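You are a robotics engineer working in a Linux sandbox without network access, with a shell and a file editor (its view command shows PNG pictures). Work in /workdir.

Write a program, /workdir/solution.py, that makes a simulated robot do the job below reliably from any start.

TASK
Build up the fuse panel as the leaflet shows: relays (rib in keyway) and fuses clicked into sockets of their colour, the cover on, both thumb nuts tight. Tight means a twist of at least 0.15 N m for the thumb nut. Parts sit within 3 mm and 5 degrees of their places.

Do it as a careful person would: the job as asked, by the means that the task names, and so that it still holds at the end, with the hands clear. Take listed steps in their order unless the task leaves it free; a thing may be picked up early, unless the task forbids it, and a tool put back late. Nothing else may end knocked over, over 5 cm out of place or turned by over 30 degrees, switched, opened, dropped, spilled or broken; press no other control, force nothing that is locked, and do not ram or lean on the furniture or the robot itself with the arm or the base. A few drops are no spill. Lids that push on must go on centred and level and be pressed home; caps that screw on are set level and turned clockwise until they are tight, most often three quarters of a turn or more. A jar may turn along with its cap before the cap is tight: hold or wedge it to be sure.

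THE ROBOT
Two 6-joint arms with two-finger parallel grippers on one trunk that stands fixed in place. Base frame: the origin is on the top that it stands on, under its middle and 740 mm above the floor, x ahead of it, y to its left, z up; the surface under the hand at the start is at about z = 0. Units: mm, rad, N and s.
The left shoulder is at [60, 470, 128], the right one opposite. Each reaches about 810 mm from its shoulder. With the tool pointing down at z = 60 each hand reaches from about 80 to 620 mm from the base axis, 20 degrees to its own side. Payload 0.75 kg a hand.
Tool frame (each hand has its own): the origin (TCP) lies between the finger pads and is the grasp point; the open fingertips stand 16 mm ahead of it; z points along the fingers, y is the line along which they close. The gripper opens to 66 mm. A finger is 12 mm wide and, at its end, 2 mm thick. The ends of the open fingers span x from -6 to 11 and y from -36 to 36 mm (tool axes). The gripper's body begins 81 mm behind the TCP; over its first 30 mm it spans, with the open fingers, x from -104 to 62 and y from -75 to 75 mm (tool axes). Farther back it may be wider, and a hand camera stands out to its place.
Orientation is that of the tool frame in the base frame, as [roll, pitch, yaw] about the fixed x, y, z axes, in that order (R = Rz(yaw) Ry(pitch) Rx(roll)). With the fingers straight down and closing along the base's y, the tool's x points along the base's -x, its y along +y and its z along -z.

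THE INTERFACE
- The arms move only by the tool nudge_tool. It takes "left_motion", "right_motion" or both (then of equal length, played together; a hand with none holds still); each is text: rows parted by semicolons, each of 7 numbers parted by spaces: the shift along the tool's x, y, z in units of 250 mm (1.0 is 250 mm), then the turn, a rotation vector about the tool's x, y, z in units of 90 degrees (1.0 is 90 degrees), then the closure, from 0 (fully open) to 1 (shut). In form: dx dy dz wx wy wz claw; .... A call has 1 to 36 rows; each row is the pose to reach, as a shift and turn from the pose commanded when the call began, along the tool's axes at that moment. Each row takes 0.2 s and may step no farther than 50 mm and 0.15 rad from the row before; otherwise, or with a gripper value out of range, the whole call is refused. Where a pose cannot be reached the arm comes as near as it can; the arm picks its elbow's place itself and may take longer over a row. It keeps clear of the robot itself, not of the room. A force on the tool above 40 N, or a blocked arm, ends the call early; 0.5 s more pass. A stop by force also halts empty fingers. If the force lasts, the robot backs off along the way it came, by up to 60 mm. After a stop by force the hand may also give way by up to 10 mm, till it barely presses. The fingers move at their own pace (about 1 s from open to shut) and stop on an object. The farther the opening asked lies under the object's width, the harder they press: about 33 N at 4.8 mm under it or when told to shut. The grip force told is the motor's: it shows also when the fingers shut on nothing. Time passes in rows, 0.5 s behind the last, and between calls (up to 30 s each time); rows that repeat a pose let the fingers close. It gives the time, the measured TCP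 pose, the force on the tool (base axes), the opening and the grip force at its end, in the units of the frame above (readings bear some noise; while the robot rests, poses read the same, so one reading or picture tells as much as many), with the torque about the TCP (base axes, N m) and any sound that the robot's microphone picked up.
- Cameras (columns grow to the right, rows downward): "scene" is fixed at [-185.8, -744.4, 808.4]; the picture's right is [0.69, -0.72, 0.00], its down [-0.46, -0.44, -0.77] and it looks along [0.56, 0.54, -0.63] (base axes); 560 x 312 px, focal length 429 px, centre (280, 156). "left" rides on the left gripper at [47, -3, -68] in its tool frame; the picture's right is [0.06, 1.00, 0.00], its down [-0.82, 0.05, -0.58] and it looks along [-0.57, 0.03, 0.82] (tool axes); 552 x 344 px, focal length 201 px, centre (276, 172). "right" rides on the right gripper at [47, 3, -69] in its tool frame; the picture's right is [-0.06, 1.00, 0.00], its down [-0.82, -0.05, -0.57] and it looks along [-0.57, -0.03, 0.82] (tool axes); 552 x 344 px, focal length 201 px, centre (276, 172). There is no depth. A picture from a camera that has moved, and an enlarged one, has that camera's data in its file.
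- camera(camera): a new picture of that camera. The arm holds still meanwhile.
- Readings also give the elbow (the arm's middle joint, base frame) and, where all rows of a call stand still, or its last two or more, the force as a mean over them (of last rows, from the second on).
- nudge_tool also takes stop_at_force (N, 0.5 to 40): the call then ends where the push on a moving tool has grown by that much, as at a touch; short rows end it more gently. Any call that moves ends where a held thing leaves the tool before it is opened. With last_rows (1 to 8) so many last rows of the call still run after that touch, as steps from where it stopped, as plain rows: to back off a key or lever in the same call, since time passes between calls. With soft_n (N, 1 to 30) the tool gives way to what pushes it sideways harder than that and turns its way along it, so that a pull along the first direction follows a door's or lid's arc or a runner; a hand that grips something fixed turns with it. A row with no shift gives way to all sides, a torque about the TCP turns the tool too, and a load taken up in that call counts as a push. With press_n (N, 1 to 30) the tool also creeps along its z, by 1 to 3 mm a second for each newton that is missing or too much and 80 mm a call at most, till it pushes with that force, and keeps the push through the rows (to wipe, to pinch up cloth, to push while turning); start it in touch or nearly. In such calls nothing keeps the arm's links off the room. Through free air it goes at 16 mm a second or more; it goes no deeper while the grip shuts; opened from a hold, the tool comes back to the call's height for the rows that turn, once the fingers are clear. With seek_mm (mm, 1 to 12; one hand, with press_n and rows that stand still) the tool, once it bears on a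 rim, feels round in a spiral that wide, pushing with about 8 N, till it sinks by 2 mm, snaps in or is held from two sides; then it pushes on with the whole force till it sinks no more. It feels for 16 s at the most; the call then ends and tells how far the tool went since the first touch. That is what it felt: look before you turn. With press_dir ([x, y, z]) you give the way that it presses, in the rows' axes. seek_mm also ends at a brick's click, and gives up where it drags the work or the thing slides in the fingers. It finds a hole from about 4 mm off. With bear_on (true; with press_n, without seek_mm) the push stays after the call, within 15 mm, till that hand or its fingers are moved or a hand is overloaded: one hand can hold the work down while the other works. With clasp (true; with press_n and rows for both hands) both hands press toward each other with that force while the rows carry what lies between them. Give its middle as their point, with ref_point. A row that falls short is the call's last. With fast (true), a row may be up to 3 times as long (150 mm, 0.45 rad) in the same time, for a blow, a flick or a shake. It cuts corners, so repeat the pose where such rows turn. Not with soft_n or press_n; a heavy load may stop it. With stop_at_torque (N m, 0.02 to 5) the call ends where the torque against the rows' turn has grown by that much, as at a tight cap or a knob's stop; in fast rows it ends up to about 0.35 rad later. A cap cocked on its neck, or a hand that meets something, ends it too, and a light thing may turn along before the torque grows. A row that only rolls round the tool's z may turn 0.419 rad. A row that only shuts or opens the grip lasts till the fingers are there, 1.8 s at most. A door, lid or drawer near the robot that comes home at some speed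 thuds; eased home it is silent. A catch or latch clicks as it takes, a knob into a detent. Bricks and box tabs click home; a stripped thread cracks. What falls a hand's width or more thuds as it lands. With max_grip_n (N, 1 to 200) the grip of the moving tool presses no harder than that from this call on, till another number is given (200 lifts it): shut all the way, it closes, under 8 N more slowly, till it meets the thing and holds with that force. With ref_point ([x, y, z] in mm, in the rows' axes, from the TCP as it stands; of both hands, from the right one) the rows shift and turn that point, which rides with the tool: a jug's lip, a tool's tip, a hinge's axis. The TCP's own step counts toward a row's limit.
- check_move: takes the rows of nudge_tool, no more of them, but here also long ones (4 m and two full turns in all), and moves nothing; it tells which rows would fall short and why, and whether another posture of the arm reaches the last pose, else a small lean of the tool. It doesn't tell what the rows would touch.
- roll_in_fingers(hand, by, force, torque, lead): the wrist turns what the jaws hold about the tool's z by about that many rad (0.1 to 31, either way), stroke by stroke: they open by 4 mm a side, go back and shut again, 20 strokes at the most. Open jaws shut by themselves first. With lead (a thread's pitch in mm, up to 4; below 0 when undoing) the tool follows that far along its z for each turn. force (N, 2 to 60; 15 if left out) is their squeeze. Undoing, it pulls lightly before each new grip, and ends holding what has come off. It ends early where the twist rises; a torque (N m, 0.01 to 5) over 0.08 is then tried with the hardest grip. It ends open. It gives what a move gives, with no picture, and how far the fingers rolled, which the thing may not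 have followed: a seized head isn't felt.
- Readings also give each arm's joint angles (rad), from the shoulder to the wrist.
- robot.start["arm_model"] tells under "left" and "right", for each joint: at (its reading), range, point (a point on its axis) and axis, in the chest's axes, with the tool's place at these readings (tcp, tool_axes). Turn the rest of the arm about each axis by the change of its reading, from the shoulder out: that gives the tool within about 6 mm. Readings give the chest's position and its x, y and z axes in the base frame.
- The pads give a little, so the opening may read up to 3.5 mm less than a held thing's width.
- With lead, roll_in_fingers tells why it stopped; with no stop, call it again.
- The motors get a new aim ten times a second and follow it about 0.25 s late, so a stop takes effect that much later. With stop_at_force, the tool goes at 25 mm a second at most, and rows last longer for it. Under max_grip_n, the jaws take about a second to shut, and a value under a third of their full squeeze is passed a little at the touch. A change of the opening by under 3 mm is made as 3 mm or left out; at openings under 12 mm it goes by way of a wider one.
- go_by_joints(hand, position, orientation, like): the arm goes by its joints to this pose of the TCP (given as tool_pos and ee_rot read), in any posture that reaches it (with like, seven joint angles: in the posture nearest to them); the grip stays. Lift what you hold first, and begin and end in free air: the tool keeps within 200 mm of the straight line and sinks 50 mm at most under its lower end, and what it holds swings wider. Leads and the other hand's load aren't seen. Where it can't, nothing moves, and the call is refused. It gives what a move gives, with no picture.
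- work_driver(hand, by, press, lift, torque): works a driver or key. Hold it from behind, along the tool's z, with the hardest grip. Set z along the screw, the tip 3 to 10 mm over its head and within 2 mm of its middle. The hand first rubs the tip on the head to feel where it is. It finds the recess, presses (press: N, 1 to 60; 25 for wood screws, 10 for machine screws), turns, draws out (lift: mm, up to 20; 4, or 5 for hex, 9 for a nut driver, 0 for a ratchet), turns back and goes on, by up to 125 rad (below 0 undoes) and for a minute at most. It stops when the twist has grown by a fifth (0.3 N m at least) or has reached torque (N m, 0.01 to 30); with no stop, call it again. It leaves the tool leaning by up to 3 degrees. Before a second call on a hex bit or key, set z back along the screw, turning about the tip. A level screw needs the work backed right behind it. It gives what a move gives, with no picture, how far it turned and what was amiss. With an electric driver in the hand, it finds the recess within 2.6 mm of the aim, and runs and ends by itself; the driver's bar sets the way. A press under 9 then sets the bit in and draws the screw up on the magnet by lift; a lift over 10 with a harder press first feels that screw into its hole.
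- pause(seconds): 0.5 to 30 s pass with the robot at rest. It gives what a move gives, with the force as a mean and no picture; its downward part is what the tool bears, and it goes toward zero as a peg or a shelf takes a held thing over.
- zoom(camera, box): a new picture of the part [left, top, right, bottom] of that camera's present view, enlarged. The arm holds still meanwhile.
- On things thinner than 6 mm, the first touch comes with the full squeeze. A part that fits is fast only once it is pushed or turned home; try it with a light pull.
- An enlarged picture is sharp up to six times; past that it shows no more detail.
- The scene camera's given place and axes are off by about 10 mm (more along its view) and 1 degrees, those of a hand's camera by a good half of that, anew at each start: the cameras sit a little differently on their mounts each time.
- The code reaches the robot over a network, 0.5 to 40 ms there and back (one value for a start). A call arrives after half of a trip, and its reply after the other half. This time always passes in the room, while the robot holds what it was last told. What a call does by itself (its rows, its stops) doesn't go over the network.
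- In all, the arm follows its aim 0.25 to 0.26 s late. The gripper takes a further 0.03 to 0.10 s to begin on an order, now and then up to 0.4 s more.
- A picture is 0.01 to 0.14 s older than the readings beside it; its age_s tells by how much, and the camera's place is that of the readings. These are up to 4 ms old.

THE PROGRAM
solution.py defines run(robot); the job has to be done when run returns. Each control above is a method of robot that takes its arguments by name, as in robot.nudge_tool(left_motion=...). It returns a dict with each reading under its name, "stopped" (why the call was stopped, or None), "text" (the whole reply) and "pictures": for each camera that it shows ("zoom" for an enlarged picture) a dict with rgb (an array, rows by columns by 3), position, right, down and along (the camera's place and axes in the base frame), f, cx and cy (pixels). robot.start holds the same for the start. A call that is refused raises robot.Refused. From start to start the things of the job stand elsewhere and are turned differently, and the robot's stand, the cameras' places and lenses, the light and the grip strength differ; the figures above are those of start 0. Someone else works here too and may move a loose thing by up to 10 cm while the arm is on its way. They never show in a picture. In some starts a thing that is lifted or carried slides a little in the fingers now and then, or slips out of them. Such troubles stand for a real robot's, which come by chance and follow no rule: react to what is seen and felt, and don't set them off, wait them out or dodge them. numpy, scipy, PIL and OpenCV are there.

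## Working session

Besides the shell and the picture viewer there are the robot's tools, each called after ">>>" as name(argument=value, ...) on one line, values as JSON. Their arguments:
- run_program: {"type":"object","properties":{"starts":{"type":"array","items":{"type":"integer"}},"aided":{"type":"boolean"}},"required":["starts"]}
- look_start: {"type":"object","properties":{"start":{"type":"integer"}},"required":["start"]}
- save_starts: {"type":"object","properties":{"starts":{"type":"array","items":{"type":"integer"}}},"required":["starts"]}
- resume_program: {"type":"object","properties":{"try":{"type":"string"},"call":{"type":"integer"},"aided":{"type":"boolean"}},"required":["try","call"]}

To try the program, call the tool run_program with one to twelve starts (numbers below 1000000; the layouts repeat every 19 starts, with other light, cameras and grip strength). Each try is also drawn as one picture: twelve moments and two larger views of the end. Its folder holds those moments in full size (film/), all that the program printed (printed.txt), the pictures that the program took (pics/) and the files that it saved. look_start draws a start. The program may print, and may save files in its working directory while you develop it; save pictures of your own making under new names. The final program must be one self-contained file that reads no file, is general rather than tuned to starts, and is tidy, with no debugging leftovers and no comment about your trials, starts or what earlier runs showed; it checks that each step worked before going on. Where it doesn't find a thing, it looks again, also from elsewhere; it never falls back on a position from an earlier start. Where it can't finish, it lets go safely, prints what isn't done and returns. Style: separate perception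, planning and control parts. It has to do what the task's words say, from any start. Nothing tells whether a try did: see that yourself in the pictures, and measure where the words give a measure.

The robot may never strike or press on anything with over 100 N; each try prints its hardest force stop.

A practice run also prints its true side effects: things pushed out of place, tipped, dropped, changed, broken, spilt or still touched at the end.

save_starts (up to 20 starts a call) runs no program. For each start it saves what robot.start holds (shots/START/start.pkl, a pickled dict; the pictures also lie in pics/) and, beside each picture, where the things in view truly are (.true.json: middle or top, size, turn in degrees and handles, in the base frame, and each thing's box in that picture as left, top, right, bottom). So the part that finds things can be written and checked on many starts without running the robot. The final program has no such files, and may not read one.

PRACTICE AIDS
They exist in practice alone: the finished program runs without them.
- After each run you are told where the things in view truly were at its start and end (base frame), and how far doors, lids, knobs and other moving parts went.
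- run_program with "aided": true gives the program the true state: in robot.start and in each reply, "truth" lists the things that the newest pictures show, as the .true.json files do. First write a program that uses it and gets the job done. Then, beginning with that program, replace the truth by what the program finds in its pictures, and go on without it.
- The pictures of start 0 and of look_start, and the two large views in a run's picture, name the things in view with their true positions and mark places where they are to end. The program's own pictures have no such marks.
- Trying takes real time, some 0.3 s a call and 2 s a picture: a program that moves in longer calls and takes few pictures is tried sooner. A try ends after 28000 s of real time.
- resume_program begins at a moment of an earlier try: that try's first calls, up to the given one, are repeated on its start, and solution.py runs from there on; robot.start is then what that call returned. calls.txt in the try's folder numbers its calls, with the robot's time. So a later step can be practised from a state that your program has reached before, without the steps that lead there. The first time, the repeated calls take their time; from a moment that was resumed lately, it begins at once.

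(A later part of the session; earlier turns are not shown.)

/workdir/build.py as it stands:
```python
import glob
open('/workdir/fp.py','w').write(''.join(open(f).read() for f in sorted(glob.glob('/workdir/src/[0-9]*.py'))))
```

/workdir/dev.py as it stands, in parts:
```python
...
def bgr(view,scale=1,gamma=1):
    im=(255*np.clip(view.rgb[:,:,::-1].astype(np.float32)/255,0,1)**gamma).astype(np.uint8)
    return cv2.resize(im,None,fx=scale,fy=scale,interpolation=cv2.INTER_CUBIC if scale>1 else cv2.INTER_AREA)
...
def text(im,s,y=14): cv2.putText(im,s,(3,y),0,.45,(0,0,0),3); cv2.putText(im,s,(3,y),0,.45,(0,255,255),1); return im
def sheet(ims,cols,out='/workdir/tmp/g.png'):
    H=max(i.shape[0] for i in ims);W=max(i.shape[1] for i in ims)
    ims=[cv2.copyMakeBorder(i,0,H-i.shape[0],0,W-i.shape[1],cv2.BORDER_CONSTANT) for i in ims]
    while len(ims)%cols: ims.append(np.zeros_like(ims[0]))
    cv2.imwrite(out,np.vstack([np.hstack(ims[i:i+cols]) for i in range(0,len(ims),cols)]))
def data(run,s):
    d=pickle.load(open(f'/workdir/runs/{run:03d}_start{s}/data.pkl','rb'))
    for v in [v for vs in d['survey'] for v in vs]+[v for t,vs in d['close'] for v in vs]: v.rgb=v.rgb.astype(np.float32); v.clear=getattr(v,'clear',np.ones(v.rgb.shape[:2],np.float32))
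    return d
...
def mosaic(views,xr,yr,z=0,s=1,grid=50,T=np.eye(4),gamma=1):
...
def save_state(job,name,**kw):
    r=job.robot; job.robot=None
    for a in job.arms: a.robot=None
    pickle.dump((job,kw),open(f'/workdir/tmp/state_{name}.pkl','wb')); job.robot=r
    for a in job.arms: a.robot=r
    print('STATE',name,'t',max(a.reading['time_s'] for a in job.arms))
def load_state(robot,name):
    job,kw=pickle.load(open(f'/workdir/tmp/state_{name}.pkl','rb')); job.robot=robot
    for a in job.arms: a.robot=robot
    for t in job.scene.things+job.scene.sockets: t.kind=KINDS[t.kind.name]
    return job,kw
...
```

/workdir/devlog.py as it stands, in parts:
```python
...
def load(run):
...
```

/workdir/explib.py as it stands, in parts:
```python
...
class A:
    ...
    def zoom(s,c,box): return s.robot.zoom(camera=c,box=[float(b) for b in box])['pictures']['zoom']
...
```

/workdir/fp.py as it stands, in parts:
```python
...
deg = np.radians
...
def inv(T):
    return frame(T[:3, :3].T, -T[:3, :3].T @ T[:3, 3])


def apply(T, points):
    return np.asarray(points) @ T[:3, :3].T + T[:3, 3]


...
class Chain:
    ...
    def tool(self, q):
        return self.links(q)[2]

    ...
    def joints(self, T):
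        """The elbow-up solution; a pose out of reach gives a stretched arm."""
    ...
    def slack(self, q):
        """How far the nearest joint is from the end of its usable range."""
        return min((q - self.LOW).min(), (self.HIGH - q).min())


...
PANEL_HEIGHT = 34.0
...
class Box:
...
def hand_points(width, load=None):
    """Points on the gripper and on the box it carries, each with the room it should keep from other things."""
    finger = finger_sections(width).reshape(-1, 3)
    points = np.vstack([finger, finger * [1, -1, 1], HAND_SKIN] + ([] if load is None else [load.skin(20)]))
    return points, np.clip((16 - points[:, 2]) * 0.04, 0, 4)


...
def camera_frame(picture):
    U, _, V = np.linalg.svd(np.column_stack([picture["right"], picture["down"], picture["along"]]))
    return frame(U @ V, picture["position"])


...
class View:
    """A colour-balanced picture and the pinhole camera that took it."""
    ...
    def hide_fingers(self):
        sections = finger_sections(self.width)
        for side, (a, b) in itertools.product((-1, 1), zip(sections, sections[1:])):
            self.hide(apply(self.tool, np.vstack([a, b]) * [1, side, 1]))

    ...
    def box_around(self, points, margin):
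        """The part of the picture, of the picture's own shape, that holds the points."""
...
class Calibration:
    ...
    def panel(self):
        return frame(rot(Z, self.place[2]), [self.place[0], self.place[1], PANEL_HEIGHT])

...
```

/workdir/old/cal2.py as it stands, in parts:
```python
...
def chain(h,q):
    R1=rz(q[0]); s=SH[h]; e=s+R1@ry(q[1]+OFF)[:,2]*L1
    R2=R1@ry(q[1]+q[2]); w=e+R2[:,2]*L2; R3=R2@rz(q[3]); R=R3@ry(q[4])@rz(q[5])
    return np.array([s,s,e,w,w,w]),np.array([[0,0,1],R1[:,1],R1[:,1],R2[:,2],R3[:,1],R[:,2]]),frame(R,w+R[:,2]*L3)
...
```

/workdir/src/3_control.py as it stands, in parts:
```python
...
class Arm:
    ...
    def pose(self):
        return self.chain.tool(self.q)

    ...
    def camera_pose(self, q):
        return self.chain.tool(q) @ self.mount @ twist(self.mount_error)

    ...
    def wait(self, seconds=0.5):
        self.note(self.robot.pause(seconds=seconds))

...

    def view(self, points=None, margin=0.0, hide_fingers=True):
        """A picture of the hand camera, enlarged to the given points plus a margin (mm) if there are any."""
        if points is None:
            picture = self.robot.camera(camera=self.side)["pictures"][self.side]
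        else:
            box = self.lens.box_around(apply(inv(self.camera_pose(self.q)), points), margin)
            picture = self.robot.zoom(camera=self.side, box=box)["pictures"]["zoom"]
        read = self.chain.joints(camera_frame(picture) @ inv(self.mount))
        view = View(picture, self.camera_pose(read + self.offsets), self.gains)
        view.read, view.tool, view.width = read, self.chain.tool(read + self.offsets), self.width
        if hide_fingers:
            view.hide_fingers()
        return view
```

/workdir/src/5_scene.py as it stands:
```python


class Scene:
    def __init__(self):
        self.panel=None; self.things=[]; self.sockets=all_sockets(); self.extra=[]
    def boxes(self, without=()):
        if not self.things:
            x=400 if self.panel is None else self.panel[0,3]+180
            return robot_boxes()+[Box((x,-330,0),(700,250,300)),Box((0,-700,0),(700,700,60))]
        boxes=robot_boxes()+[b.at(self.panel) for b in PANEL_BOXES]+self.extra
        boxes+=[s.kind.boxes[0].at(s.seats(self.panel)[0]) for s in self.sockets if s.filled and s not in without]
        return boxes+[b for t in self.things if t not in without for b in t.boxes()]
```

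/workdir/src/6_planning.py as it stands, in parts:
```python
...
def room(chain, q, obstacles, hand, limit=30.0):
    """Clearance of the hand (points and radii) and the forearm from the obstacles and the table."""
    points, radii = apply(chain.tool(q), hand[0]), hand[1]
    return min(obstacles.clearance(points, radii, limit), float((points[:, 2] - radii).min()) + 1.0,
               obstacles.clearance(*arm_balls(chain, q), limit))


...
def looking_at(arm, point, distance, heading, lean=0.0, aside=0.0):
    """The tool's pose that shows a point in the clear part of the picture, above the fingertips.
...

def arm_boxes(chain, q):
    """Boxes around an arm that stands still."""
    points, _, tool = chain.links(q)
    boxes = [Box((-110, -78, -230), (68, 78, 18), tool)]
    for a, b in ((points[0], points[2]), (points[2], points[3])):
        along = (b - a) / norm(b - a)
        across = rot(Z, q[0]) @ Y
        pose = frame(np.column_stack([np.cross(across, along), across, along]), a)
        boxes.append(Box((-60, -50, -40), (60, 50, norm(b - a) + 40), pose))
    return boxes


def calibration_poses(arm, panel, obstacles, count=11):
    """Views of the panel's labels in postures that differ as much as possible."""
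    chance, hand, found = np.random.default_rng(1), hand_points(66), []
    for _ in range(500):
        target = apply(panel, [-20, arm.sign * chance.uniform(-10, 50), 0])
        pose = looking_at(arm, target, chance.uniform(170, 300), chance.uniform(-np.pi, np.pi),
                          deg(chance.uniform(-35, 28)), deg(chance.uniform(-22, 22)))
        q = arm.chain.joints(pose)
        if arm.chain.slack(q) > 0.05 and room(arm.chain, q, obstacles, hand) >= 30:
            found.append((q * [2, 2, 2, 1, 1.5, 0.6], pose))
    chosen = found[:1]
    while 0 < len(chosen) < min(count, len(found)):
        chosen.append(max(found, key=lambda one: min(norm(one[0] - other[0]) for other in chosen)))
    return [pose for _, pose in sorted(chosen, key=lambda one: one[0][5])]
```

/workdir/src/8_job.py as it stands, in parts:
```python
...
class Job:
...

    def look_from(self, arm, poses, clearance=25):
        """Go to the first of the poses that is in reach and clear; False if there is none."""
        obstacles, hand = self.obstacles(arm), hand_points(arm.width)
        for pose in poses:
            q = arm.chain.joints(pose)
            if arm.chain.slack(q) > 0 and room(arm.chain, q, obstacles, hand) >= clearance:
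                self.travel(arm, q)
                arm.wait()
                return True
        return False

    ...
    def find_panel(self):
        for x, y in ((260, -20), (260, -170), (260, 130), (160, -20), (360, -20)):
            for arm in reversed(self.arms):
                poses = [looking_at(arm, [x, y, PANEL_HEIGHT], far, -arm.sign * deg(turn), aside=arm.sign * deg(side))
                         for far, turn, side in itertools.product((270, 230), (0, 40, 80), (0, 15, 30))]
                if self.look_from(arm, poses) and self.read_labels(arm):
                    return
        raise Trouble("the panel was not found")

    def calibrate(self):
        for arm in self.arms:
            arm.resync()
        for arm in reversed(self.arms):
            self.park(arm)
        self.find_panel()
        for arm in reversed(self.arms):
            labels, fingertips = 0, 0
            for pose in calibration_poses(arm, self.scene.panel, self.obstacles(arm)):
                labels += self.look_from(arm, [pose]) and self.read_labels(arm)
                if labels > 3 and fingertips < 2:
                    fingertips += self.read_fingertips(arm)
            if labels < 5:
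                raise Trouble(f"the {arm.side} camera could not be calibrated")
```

View /workdir/tmp/g.png

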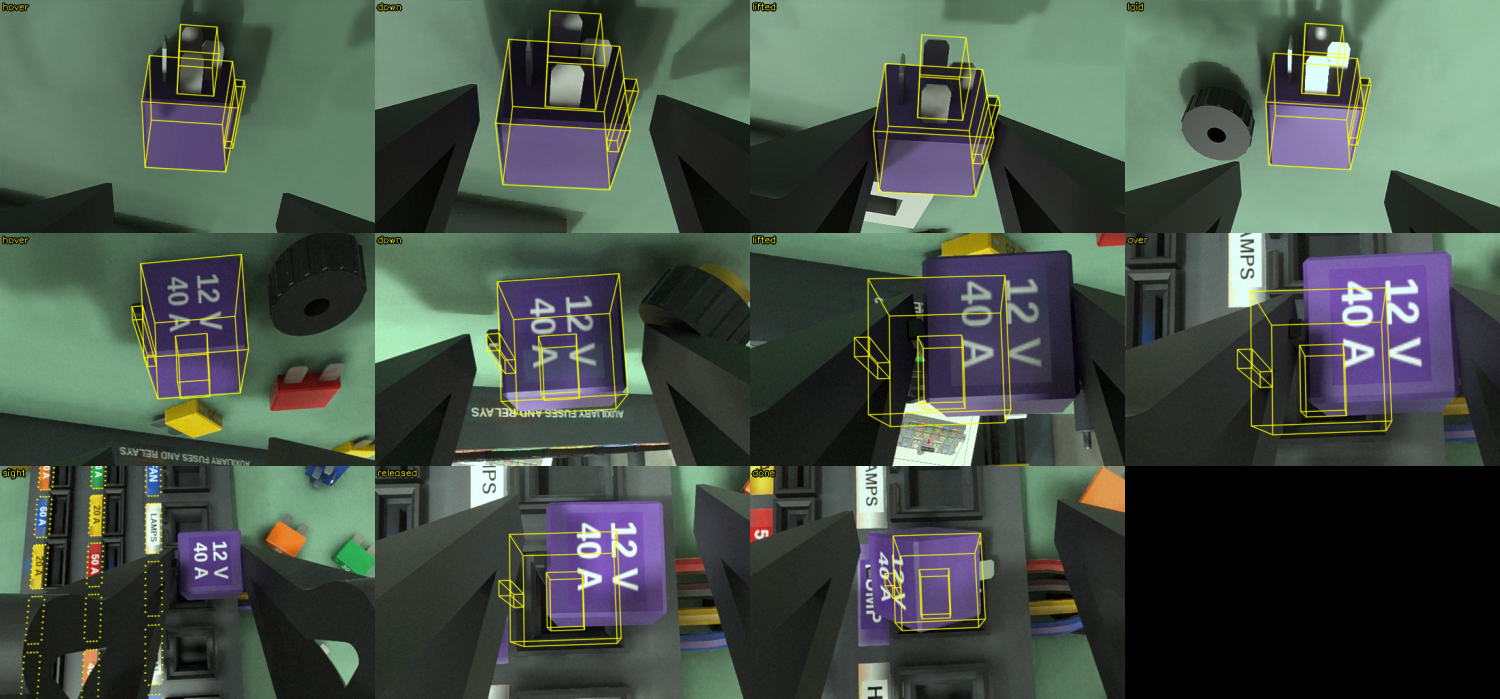

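```bash
cd /workdir
python3 - <<'E'
from dev import *
d=data(11,0); print(d.keys(),[len(v) for v in d['survey']])
V=[vs[0] for vs in d['survey']]
for v in V: print(v.eye,v.pose[:3,2],v.f)
sheet([bgr(v,.67) for v in V],4)
E
```

```text
dict_keys(['panel', 'survey', 'close', 'truth', 'truth0']) [3, 3, 3, 3, 3, 3, 3, 3, 3, 3, 3, 3, 3, 3, 3]
[ 82.65 197.47 330.53] [ 0.42  0.04 -0.91] 200.8
[203.28 126.81 331.03] [ 0.42  0.03 -0.91] 200.8
[343.86 130.3  330.08] [ 0.42  0.04 -0.91] 200.8
[349.83 301.96 285.72] [ 0.57 -0.17 -0.8 ] 200.8
[531.63 373.99 316.11] [ 0.45  0.03 -0.89] 200.8
[518.6  625.58 289.88] [ 0.58 -0.15 -0.8 ] 200.8
[463.59 417.5  328.84] [ 0.41  0.03 -0.91] 200.8
[333.87 417.87 330.54] [ 0.41  0.03 -0.91] 200.8
[212.03 446.51 331.33] [ 0.42  0.03 -0.91] 200.8
[313.71 -91.42 325.83] [ 0.63 -0.02 -0.77] 200.8
[ 263.72 -128.61  333.33] [ 0.41 -0.03 -0.91] 200.8
[ 113.49 -149.18  335.34] [ 0.42 -0.03 -0.91] 200.8
[ 274.64 -381.19  334.78] [ 0.42 -0.03 -0.91] 200.8
[ 403.29 -404.08  334.78] [ 0.35 -0.23 -0.91] 200.8
[ 490.16 -530.02  322.09] [ 0.47 -0.03 -0.88] 200.8
```

View /workdir/tmp/g.png

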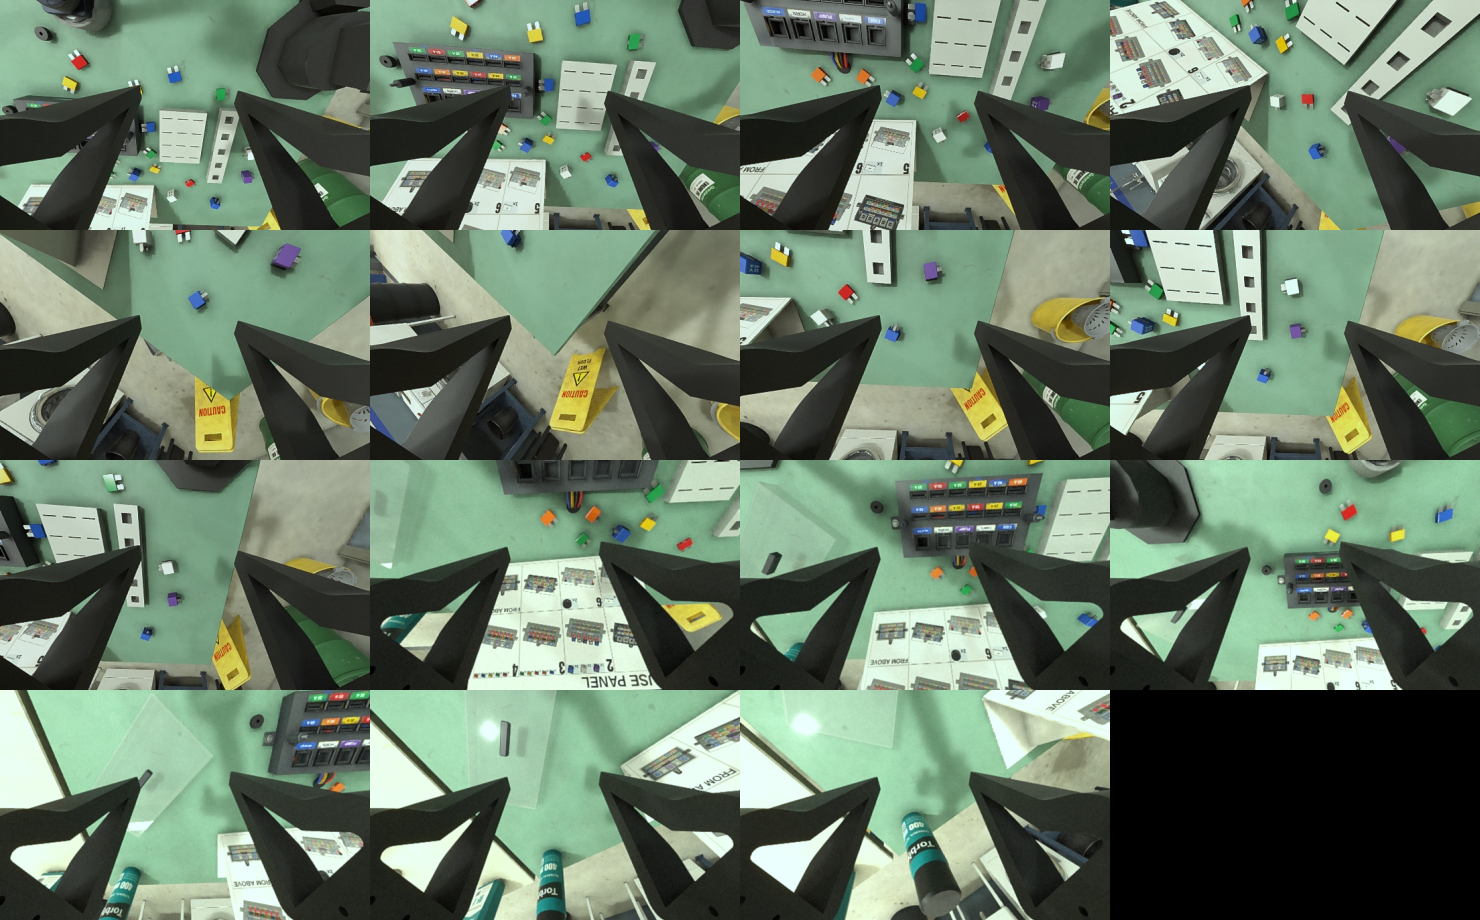

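```bash
cd /workdir; python3 - <<'E'
from dev import *
ims=[]
for s in range(19):
    st=pickle.load(open(f'shots/{s}/start.pkl','rb'))
    p=st['pictures']['scene']; v=View(p,camera_frame(p),np.ones(3,np.float32))
    ims.append(text(mosaic([v],(-20,760),(-700,620),z=10,s=.285,grid=200),str(s),25))
sheet(ims,4)
E
```

```text
(no output)
```

View /workdir/tmp/g.png

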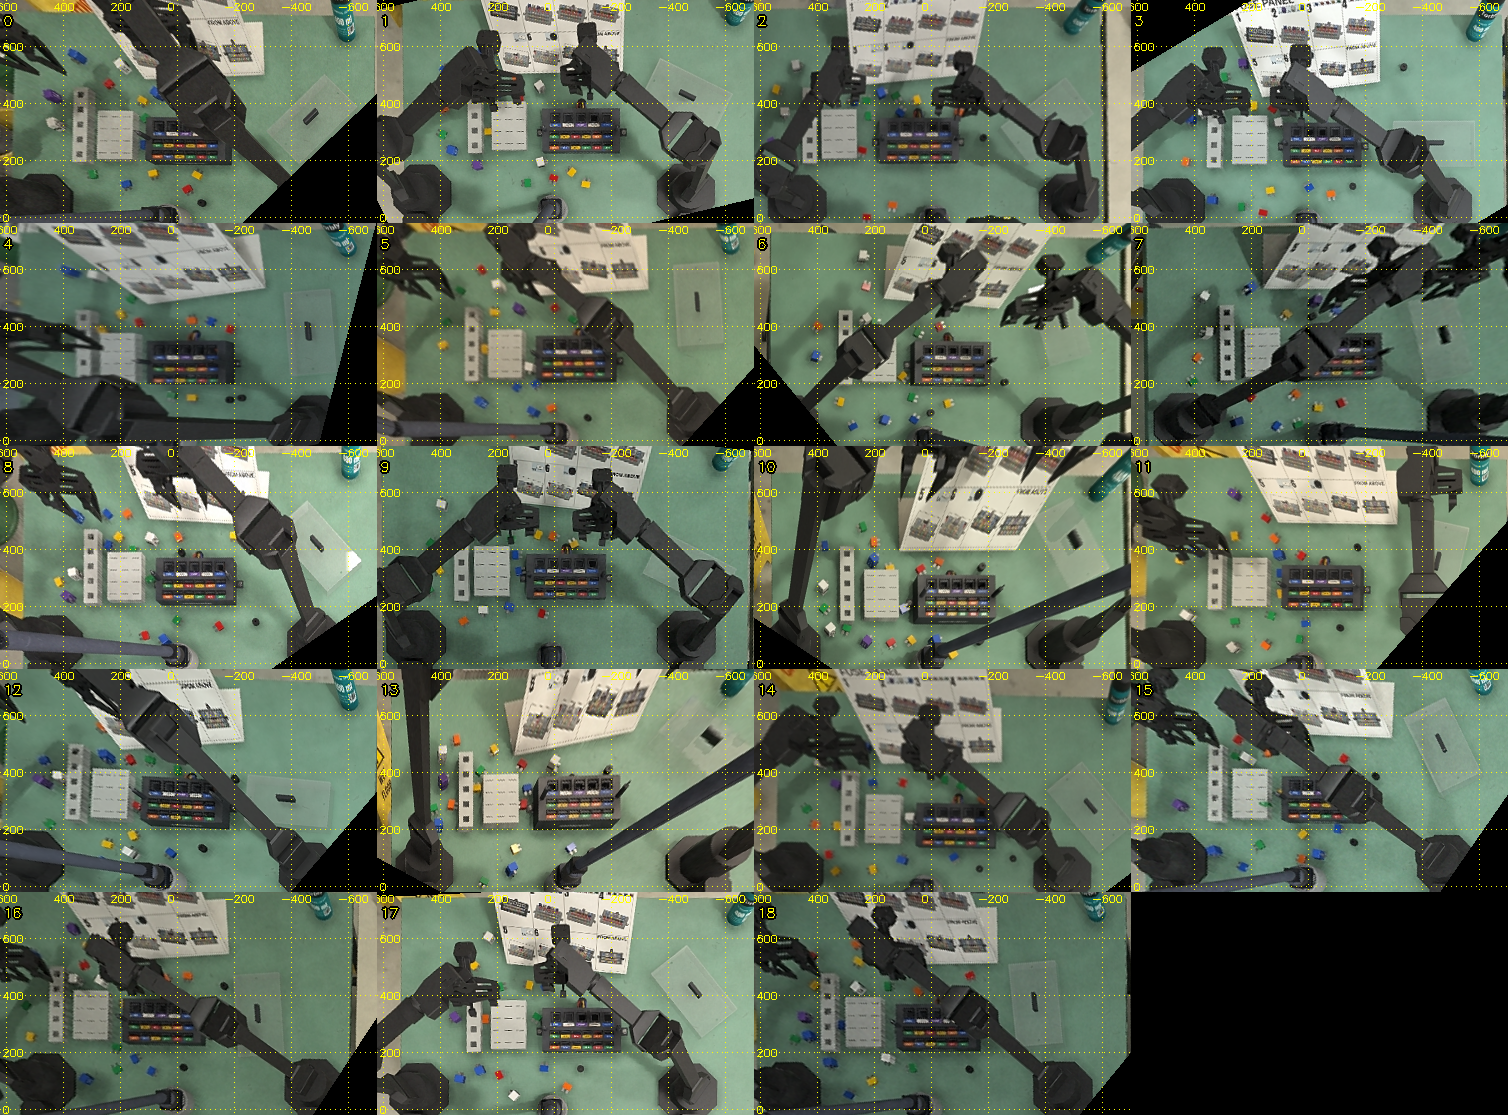

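```bash
cd /workdir; python3 - <<'E'
s=open('src/6_planning.py').read()
s=s.replace('''def arm_boxes(chain, q):''','''def viewpoints(arm, point, distances, headings):
    """Reachable joint angles for a look at a point, those that look straightest down and are nearest first."""
    found, now = [], arm.q
    leans = deg([0, -15, 15, -30, 30, -45])
    for (rank, distance), heading, lean, aside in itertools.product(enumerate(distances), headings, leans, leans[:5]):
        q = arm.chain.joints(looking_at(arm, point, distance, heading, lean, aside))
        if arm.chain.slack(q) > 0.05:
            found.append((np.hypot(lean, aside) + 0.2 * rank + 0.04 * abs(q - now).sum(), q))
    return [q for _, q in sorted(found, key=lambda one: one[0])]


def arm_boxes(chain, q):''')
s=s.replace("found.append((q * [2, 2, 2, 1, 1.5, 0.6], pose))","found.append((q * [2, 2, 2, 1, 1.5, 0.6], q))")
s=s.replace("return [pose for _, pose in sorted(chosen","return [q for _, q in sorted(chosen")
s=s.replace("def calibration_poses(","def calibration_postures(")
open('src/6_planning.py','w').write(s)
s=open('src/8_job.py').read()
s=s.replace('''    def look_from(self, arm, poses, clearance=25):
        """Go to the first of the poses that is in reach and clear; False if there is none."""
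        obstacles, hand = self.obstacles(arm), hand_points(arm.width)
        for pose in poses:
            q = arm.chain.joints(pose)
            if arm.chain.slack(q) > 0 and room(arm.chain, q, obstacles, hand) >= clearance:
''','''    def look_from(self, arm, postures, clearance=25):
        """Go to the first of the postures that is clear; False if there is none."""
        obstacles, hand = self.obstacles(arm), hand_points(arm.width)
        for q in postures:
            if room(arm.chain, q, obstacles, hand) >= clearance:
''')
s=s.replace('''                poses = [looking_at(arm, [x, y, PANEL_HEIGHT], far, -arm.sign * deg(turn), aside=arm.sign * deg(side))
                         for far, turn, side in itertools.product((270, 230), (0, 40, 80), (0, 15, 30))]
                if self.look_from(arm, poses) and''','''                postures = viewpoints(arm, [x, y, PANEL_HEIGHT], (270, 230), -arm.sign * deg([0, 40]))
                if self.look_from(arm, postures) and''')
s=s.replace('''            for pose in calibration_poses(arm, self.scene.panel, self.obstacles(arm)):
                labels += self.look_from(arm, [pose])''','''            for q in calibration_postures(arm, self.scene.panel, self.obstacles(arm)):
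                labels += self.look_from(arm, [q])''')
s+='''
    # ---- looking for things

    def sweep(self, targets, distances):
        """Views of the table around each target, the left half of the table first."""
        views = []
        for arm in self.arms:
            for x, y in targets:
                if (y > self.scene.panel[1, 3]) == (arm.sign > 0):
                    if self.look_from(arm, viewpoints(arm, [x, y, 0], distances, deg([0, 20, -20, 180]))):
                        views += arm.panorama()
        return views
'''
open('src/8_job.py','w').write(s)
s=open('src/3_control.py').read()
a=s.index('    def view(self')
s=s[:a]+'''    def picture(self, box):
        picture = self.robot.zoom(camera=self.side, box=[float(v) for v in box])["pictures"]["zoom"]
        read = self.chain.joints(camera_frame(picture) @ inv(self.mount))
        view = View(picture, self.camera_pose(read + self.offsets), self.gains)
        view.arm, view.read, view.tool, view.width = self, read, self.chain.tool(read + self.offsets), self.width
        return view

    def view(self, points=None, margin=0.0, hide_fingers=True):
        """A picture of the hand camera, enlarged to the given points plus a margin (mm) if there are any."""
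        if points is None:
            view = self.picture([0, 0, *self.lens.size])
        else:
            view = self.picture(self.lens.box_around(apply(inv(self.camera_pose(self.q)), points), margin))
        if hide_fingers:
            view.hide_fingers()
        return view

    def panorama(self):
        """Two enlarged pictures that cover the clear upper half of the camera's view."""
        width, height = self.lens.size / 2
        views = [self.picture([left, 0, left + width, height]) for left in (0.1 * width, 0.9 * width)]
        for view in views:
            view.hide_fingers()
        return views
'''
open('src/3_control.py','w').write(s)
s=open('src/5_scene.py').read()
s=s.replace("Box((x,-330,0),(700,250,300))","Box((x,-800,0),(800,300,300))")
open('src/5_scene.py','w').write(s)
E
python3 build.py
cat > exp4.py <<'E'
from dev import *
class Truth:
    def __init__(s,r): s.r=r; s.start=r.start; s.truth={}; s.n=0; s.add(r.start)
    def add(s,o):
        for t in o.get('truth') or []: s.truth[(t['name'],round(t['centre'][0]/8),round(t['centre'][1]/8))]=t
    def __getattr__(s,n):
        f=getattr(s.r,n)
        def g(**k):
            o=f(**k); s.add(o); s.n+=1; return o
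        return g
def run(robot):
    robot=Truth(robot); t0=time.time()
    job=Job(robot); job.calibrate(); t1=time.time()
    T=[(110,20),(330,60),(520,130),(560,380),(340,480),(330,270),(120,250),(110,-200),(330,-200),(520,-170),(560,-480),(330,-480)]
    views=job.sweep(T,(380,320,260))
    job.busy.wait()
    for v in views: v.rgb=v.rgb.astype(np.float16); v.clear=v.clear.astype(np.uint8)
    s=int(os.getcwd().split('start')[-1])
    save_state(job,f's{s}',views=views,truth=list(robot.truth.values()),calls=robot.n,run=os.path.basename(os.getcwd()))
    print(len(views),len(robot.truth),robot.n,round(t1-t0),round(time.time()-t1),len(job.calibration.records))
E
sed -i 's/exp3/exp4/' solution.py
python3 - <<'E'
s=open('/workdir/dev.py').read()
s=s.replace("    for t in job.scene.things+","    for v in kw.get('views',[]): v.rgb=v.rgb.astype(np.float32); v.clear=v.clear.astype(np.float32)\n    for t in job.scene.things+")
open('/workdir/dev.py','w').write(s)
E
```

```text
(no output)
```

>>> run_program(starts=[0], aided=true)

```text
start 0: the program ran to its end; ended at 147 s after 131 calls; force stops 0; side effects: none; picture: runs/018_start0/film.png
truly, at the start (base frame, mm): panel cover middle [345.0, -480.0, 29.0], turned 135.0 degrees; blue relay middle [440.0, 61.0, 14.0], turned -157.0 degrees; white relay middle [333.0, 409.0, 14.0], turned -95.0 degrees; purple relay middle [432.0, 435.0, 14.0], turned 84.0 degrees; white relay middle [546.0, 190.0, 14.0], turned -4.0 degrees; blue relay middle [569.0, 351.0, 14.0], turned 121.0 degrees; yellow blade fuse middle [421.0, 130.0, 5.0], turned 63.0 degrees; red blade fuse middle [489.0, 251.0, 5.0], turned -48.0 degrees; yellow blade fuse middle [168.0, -71.0, 5.0], turned -118.0 degrees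; orange blade fuse middle [402.0, -1.0, 5.0], turned -36.0 degrees; blue blade fuse middle [124.0, 177.0, 5.0], turned 108.0 degrees; orange blade fuse middle [407.0, -103.0, 5.0], turned -48.0 degrees; blue blade fuse middle [268.0, 113.0, 9.0], turned -178.0 degrees; yellow blade fuse middle [162.0, 84.0, 5.0], turned 104.0 degrees; green blade fuse middle [162.0, 301.0, 5.0], turned 10.0 degrees; red blade fuse middle [108.0, -37.0, 5.0], turned 121.0 degrees
truly, at the end (base frame, mm): panel cover middle [345.0, -480.0, 29.0], turned 135.0 degrees; blue relay middle [440.0, 61.0, 14.0], turned -157.0 degrees; white relay middle [333.0, 409.0, 14.0], turned -95.0 degrees; purple relay middle [432.0, 435.0, 14.0], turned 84.0 degrees; white relay middle [546.0, 190.0, 14.0], turned -4.0 degrees; blue relay middle [569.0, 351.0, 14.0], turned 121.0 degrees; green blade fuse middle [462.0, -21.0, 5.0], turned -45.0 degrees; yellow blade fuse middle [421.0, 130.0, 5.0], turned 63.0 degrees; red blade fuse middle [489.0, 251.0, 5.0], turned -48.0 degrees; yellow blade fuse middle [168.0, -71.0, 5.0], turned -118.0 degrees; orange blade fuse middle [402.0, -1.0, 5.0], turned -36.0 degrees; blue blade fuse middle [124.0, 177.0, 5.0], turned 108.0 degrees; orange blade fuse middle [407.0, -103.0, 5.0], turned -48.0 degrees; blue blade fuse middle [268.0, 113.0, 9.0], turned -178.0 degrees; yellow blade fuse middle [162.0, 84.0, 5.0], turned 104.0 degrees; green blade fuse middle [162.0, 301.0, 5.0], turned 10.0 degrees
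STATE s0 t 146.5
24 17 131 77 42 27
```

```bash
cd /workdir; python3 - <<'E'
from dev import *
job,kw=load_state(None,'s0'); V=kw['views']
for t in kw['truth']: print(t['name'],t['centre'],t['size'],t['tilt'],end='; ')
sheet([bgr(v,.45) for v in V],6)
E
```

```text
panel cover [345.0, -480.0, 29.0] [280.0, 158.0, 57.0] 0; blue relay [440.0, 61.0, 14.0] [28.0, 31.0, 36.0] 90; white relay [333.0, 409.0, 14.0] [28.0, 31.0, 36.0] 90; purple relay [432.0, 435.0, 14.0] [28.0, 31.0, 36.0] 90; white relay [546.0, 190.0, 14.0] [28.0, 31.0, 36.0] 90; blue relay [569.0, 351.0, 14.0] [28.0, 31.0, 36.0] 90; yellow blade fuse [421.0, 130.0, 5.0] [29.0, 9.0, 34.0] 90; red blade fuse [489.0, 251.0, 5.0] [29.0, 9.0, 34.0] 90; yellow blade fuse [168.0, -71.0, 5.0] [29.0, 9.0, 34.0] 90; orange blade fuse [402.0, -1.0, 5.0] [29.0, 9.0, 34.0] 90; blue blade fuse [124.0, 177.0, 5.0] [29.0, 9.0, 34.0] 90; orange blade fuse [407.0, -103.0, 5.0] [29.0, 9.0, 34.0] 90; blue blade fuse [268.0, 113.0, 9.0] [29.0, 9.0, 34.0] 106; yellow blade fuse [162.0, 84.0, 5.0] [29.0, 9.0, 34.0] 90; green blade fuse [162.0, 301.0, 5.0] [29.0, 9.0, 34.0] 90; red blade fuse [108.0, -37.0, 5.0] [29.0, 9.0, 34.0] 90; green blade fuse [462.0, -21.0, 5.0] [29.0, 9.0, 34.0] 90; 
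```

View /workdir/tmp/g.png

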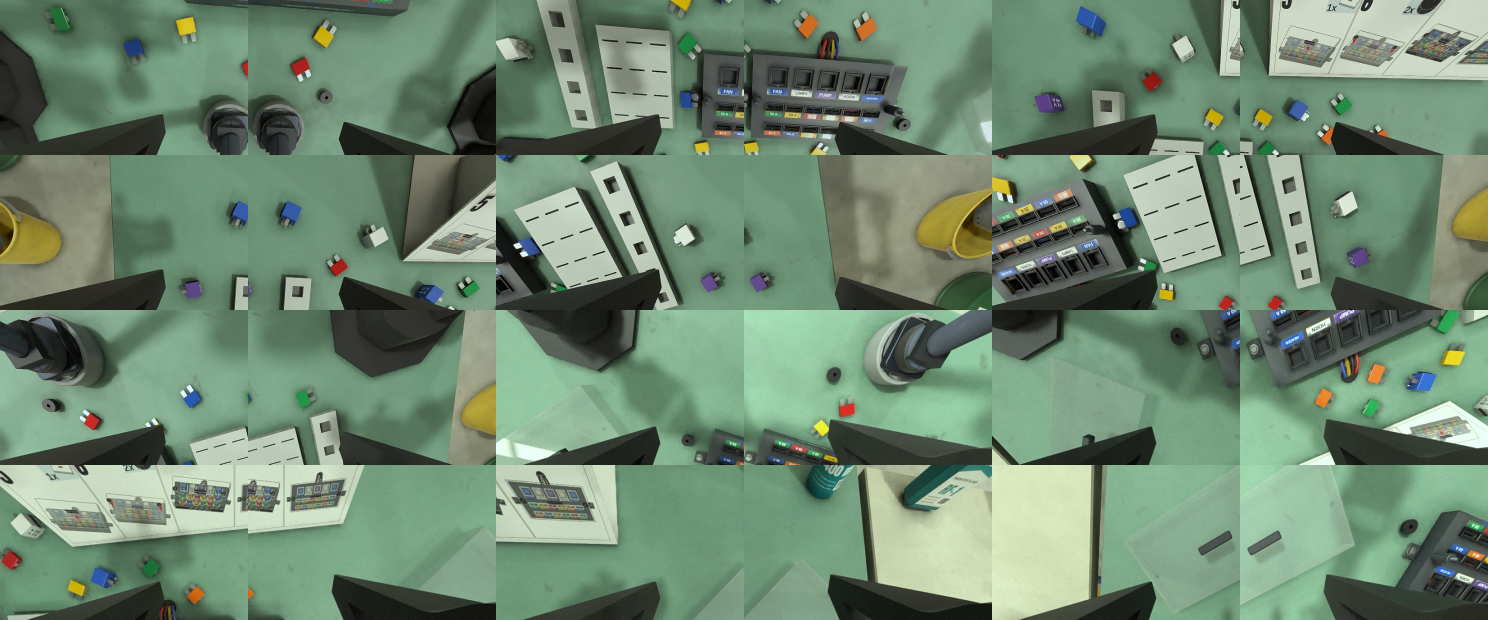

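```bash
cd /workdir; python3 - <<'E'
from dev import *
job,kw=load_state(None,'s0'); V=kw['views']
ims=[]
for i,c,s in ((22,None,1),(23,None,1),(7,None,1),(5,None,1)): ims.append(bgr(V[i],1.35))
sheet(ims,2)
E
```

```text
(no output)
```

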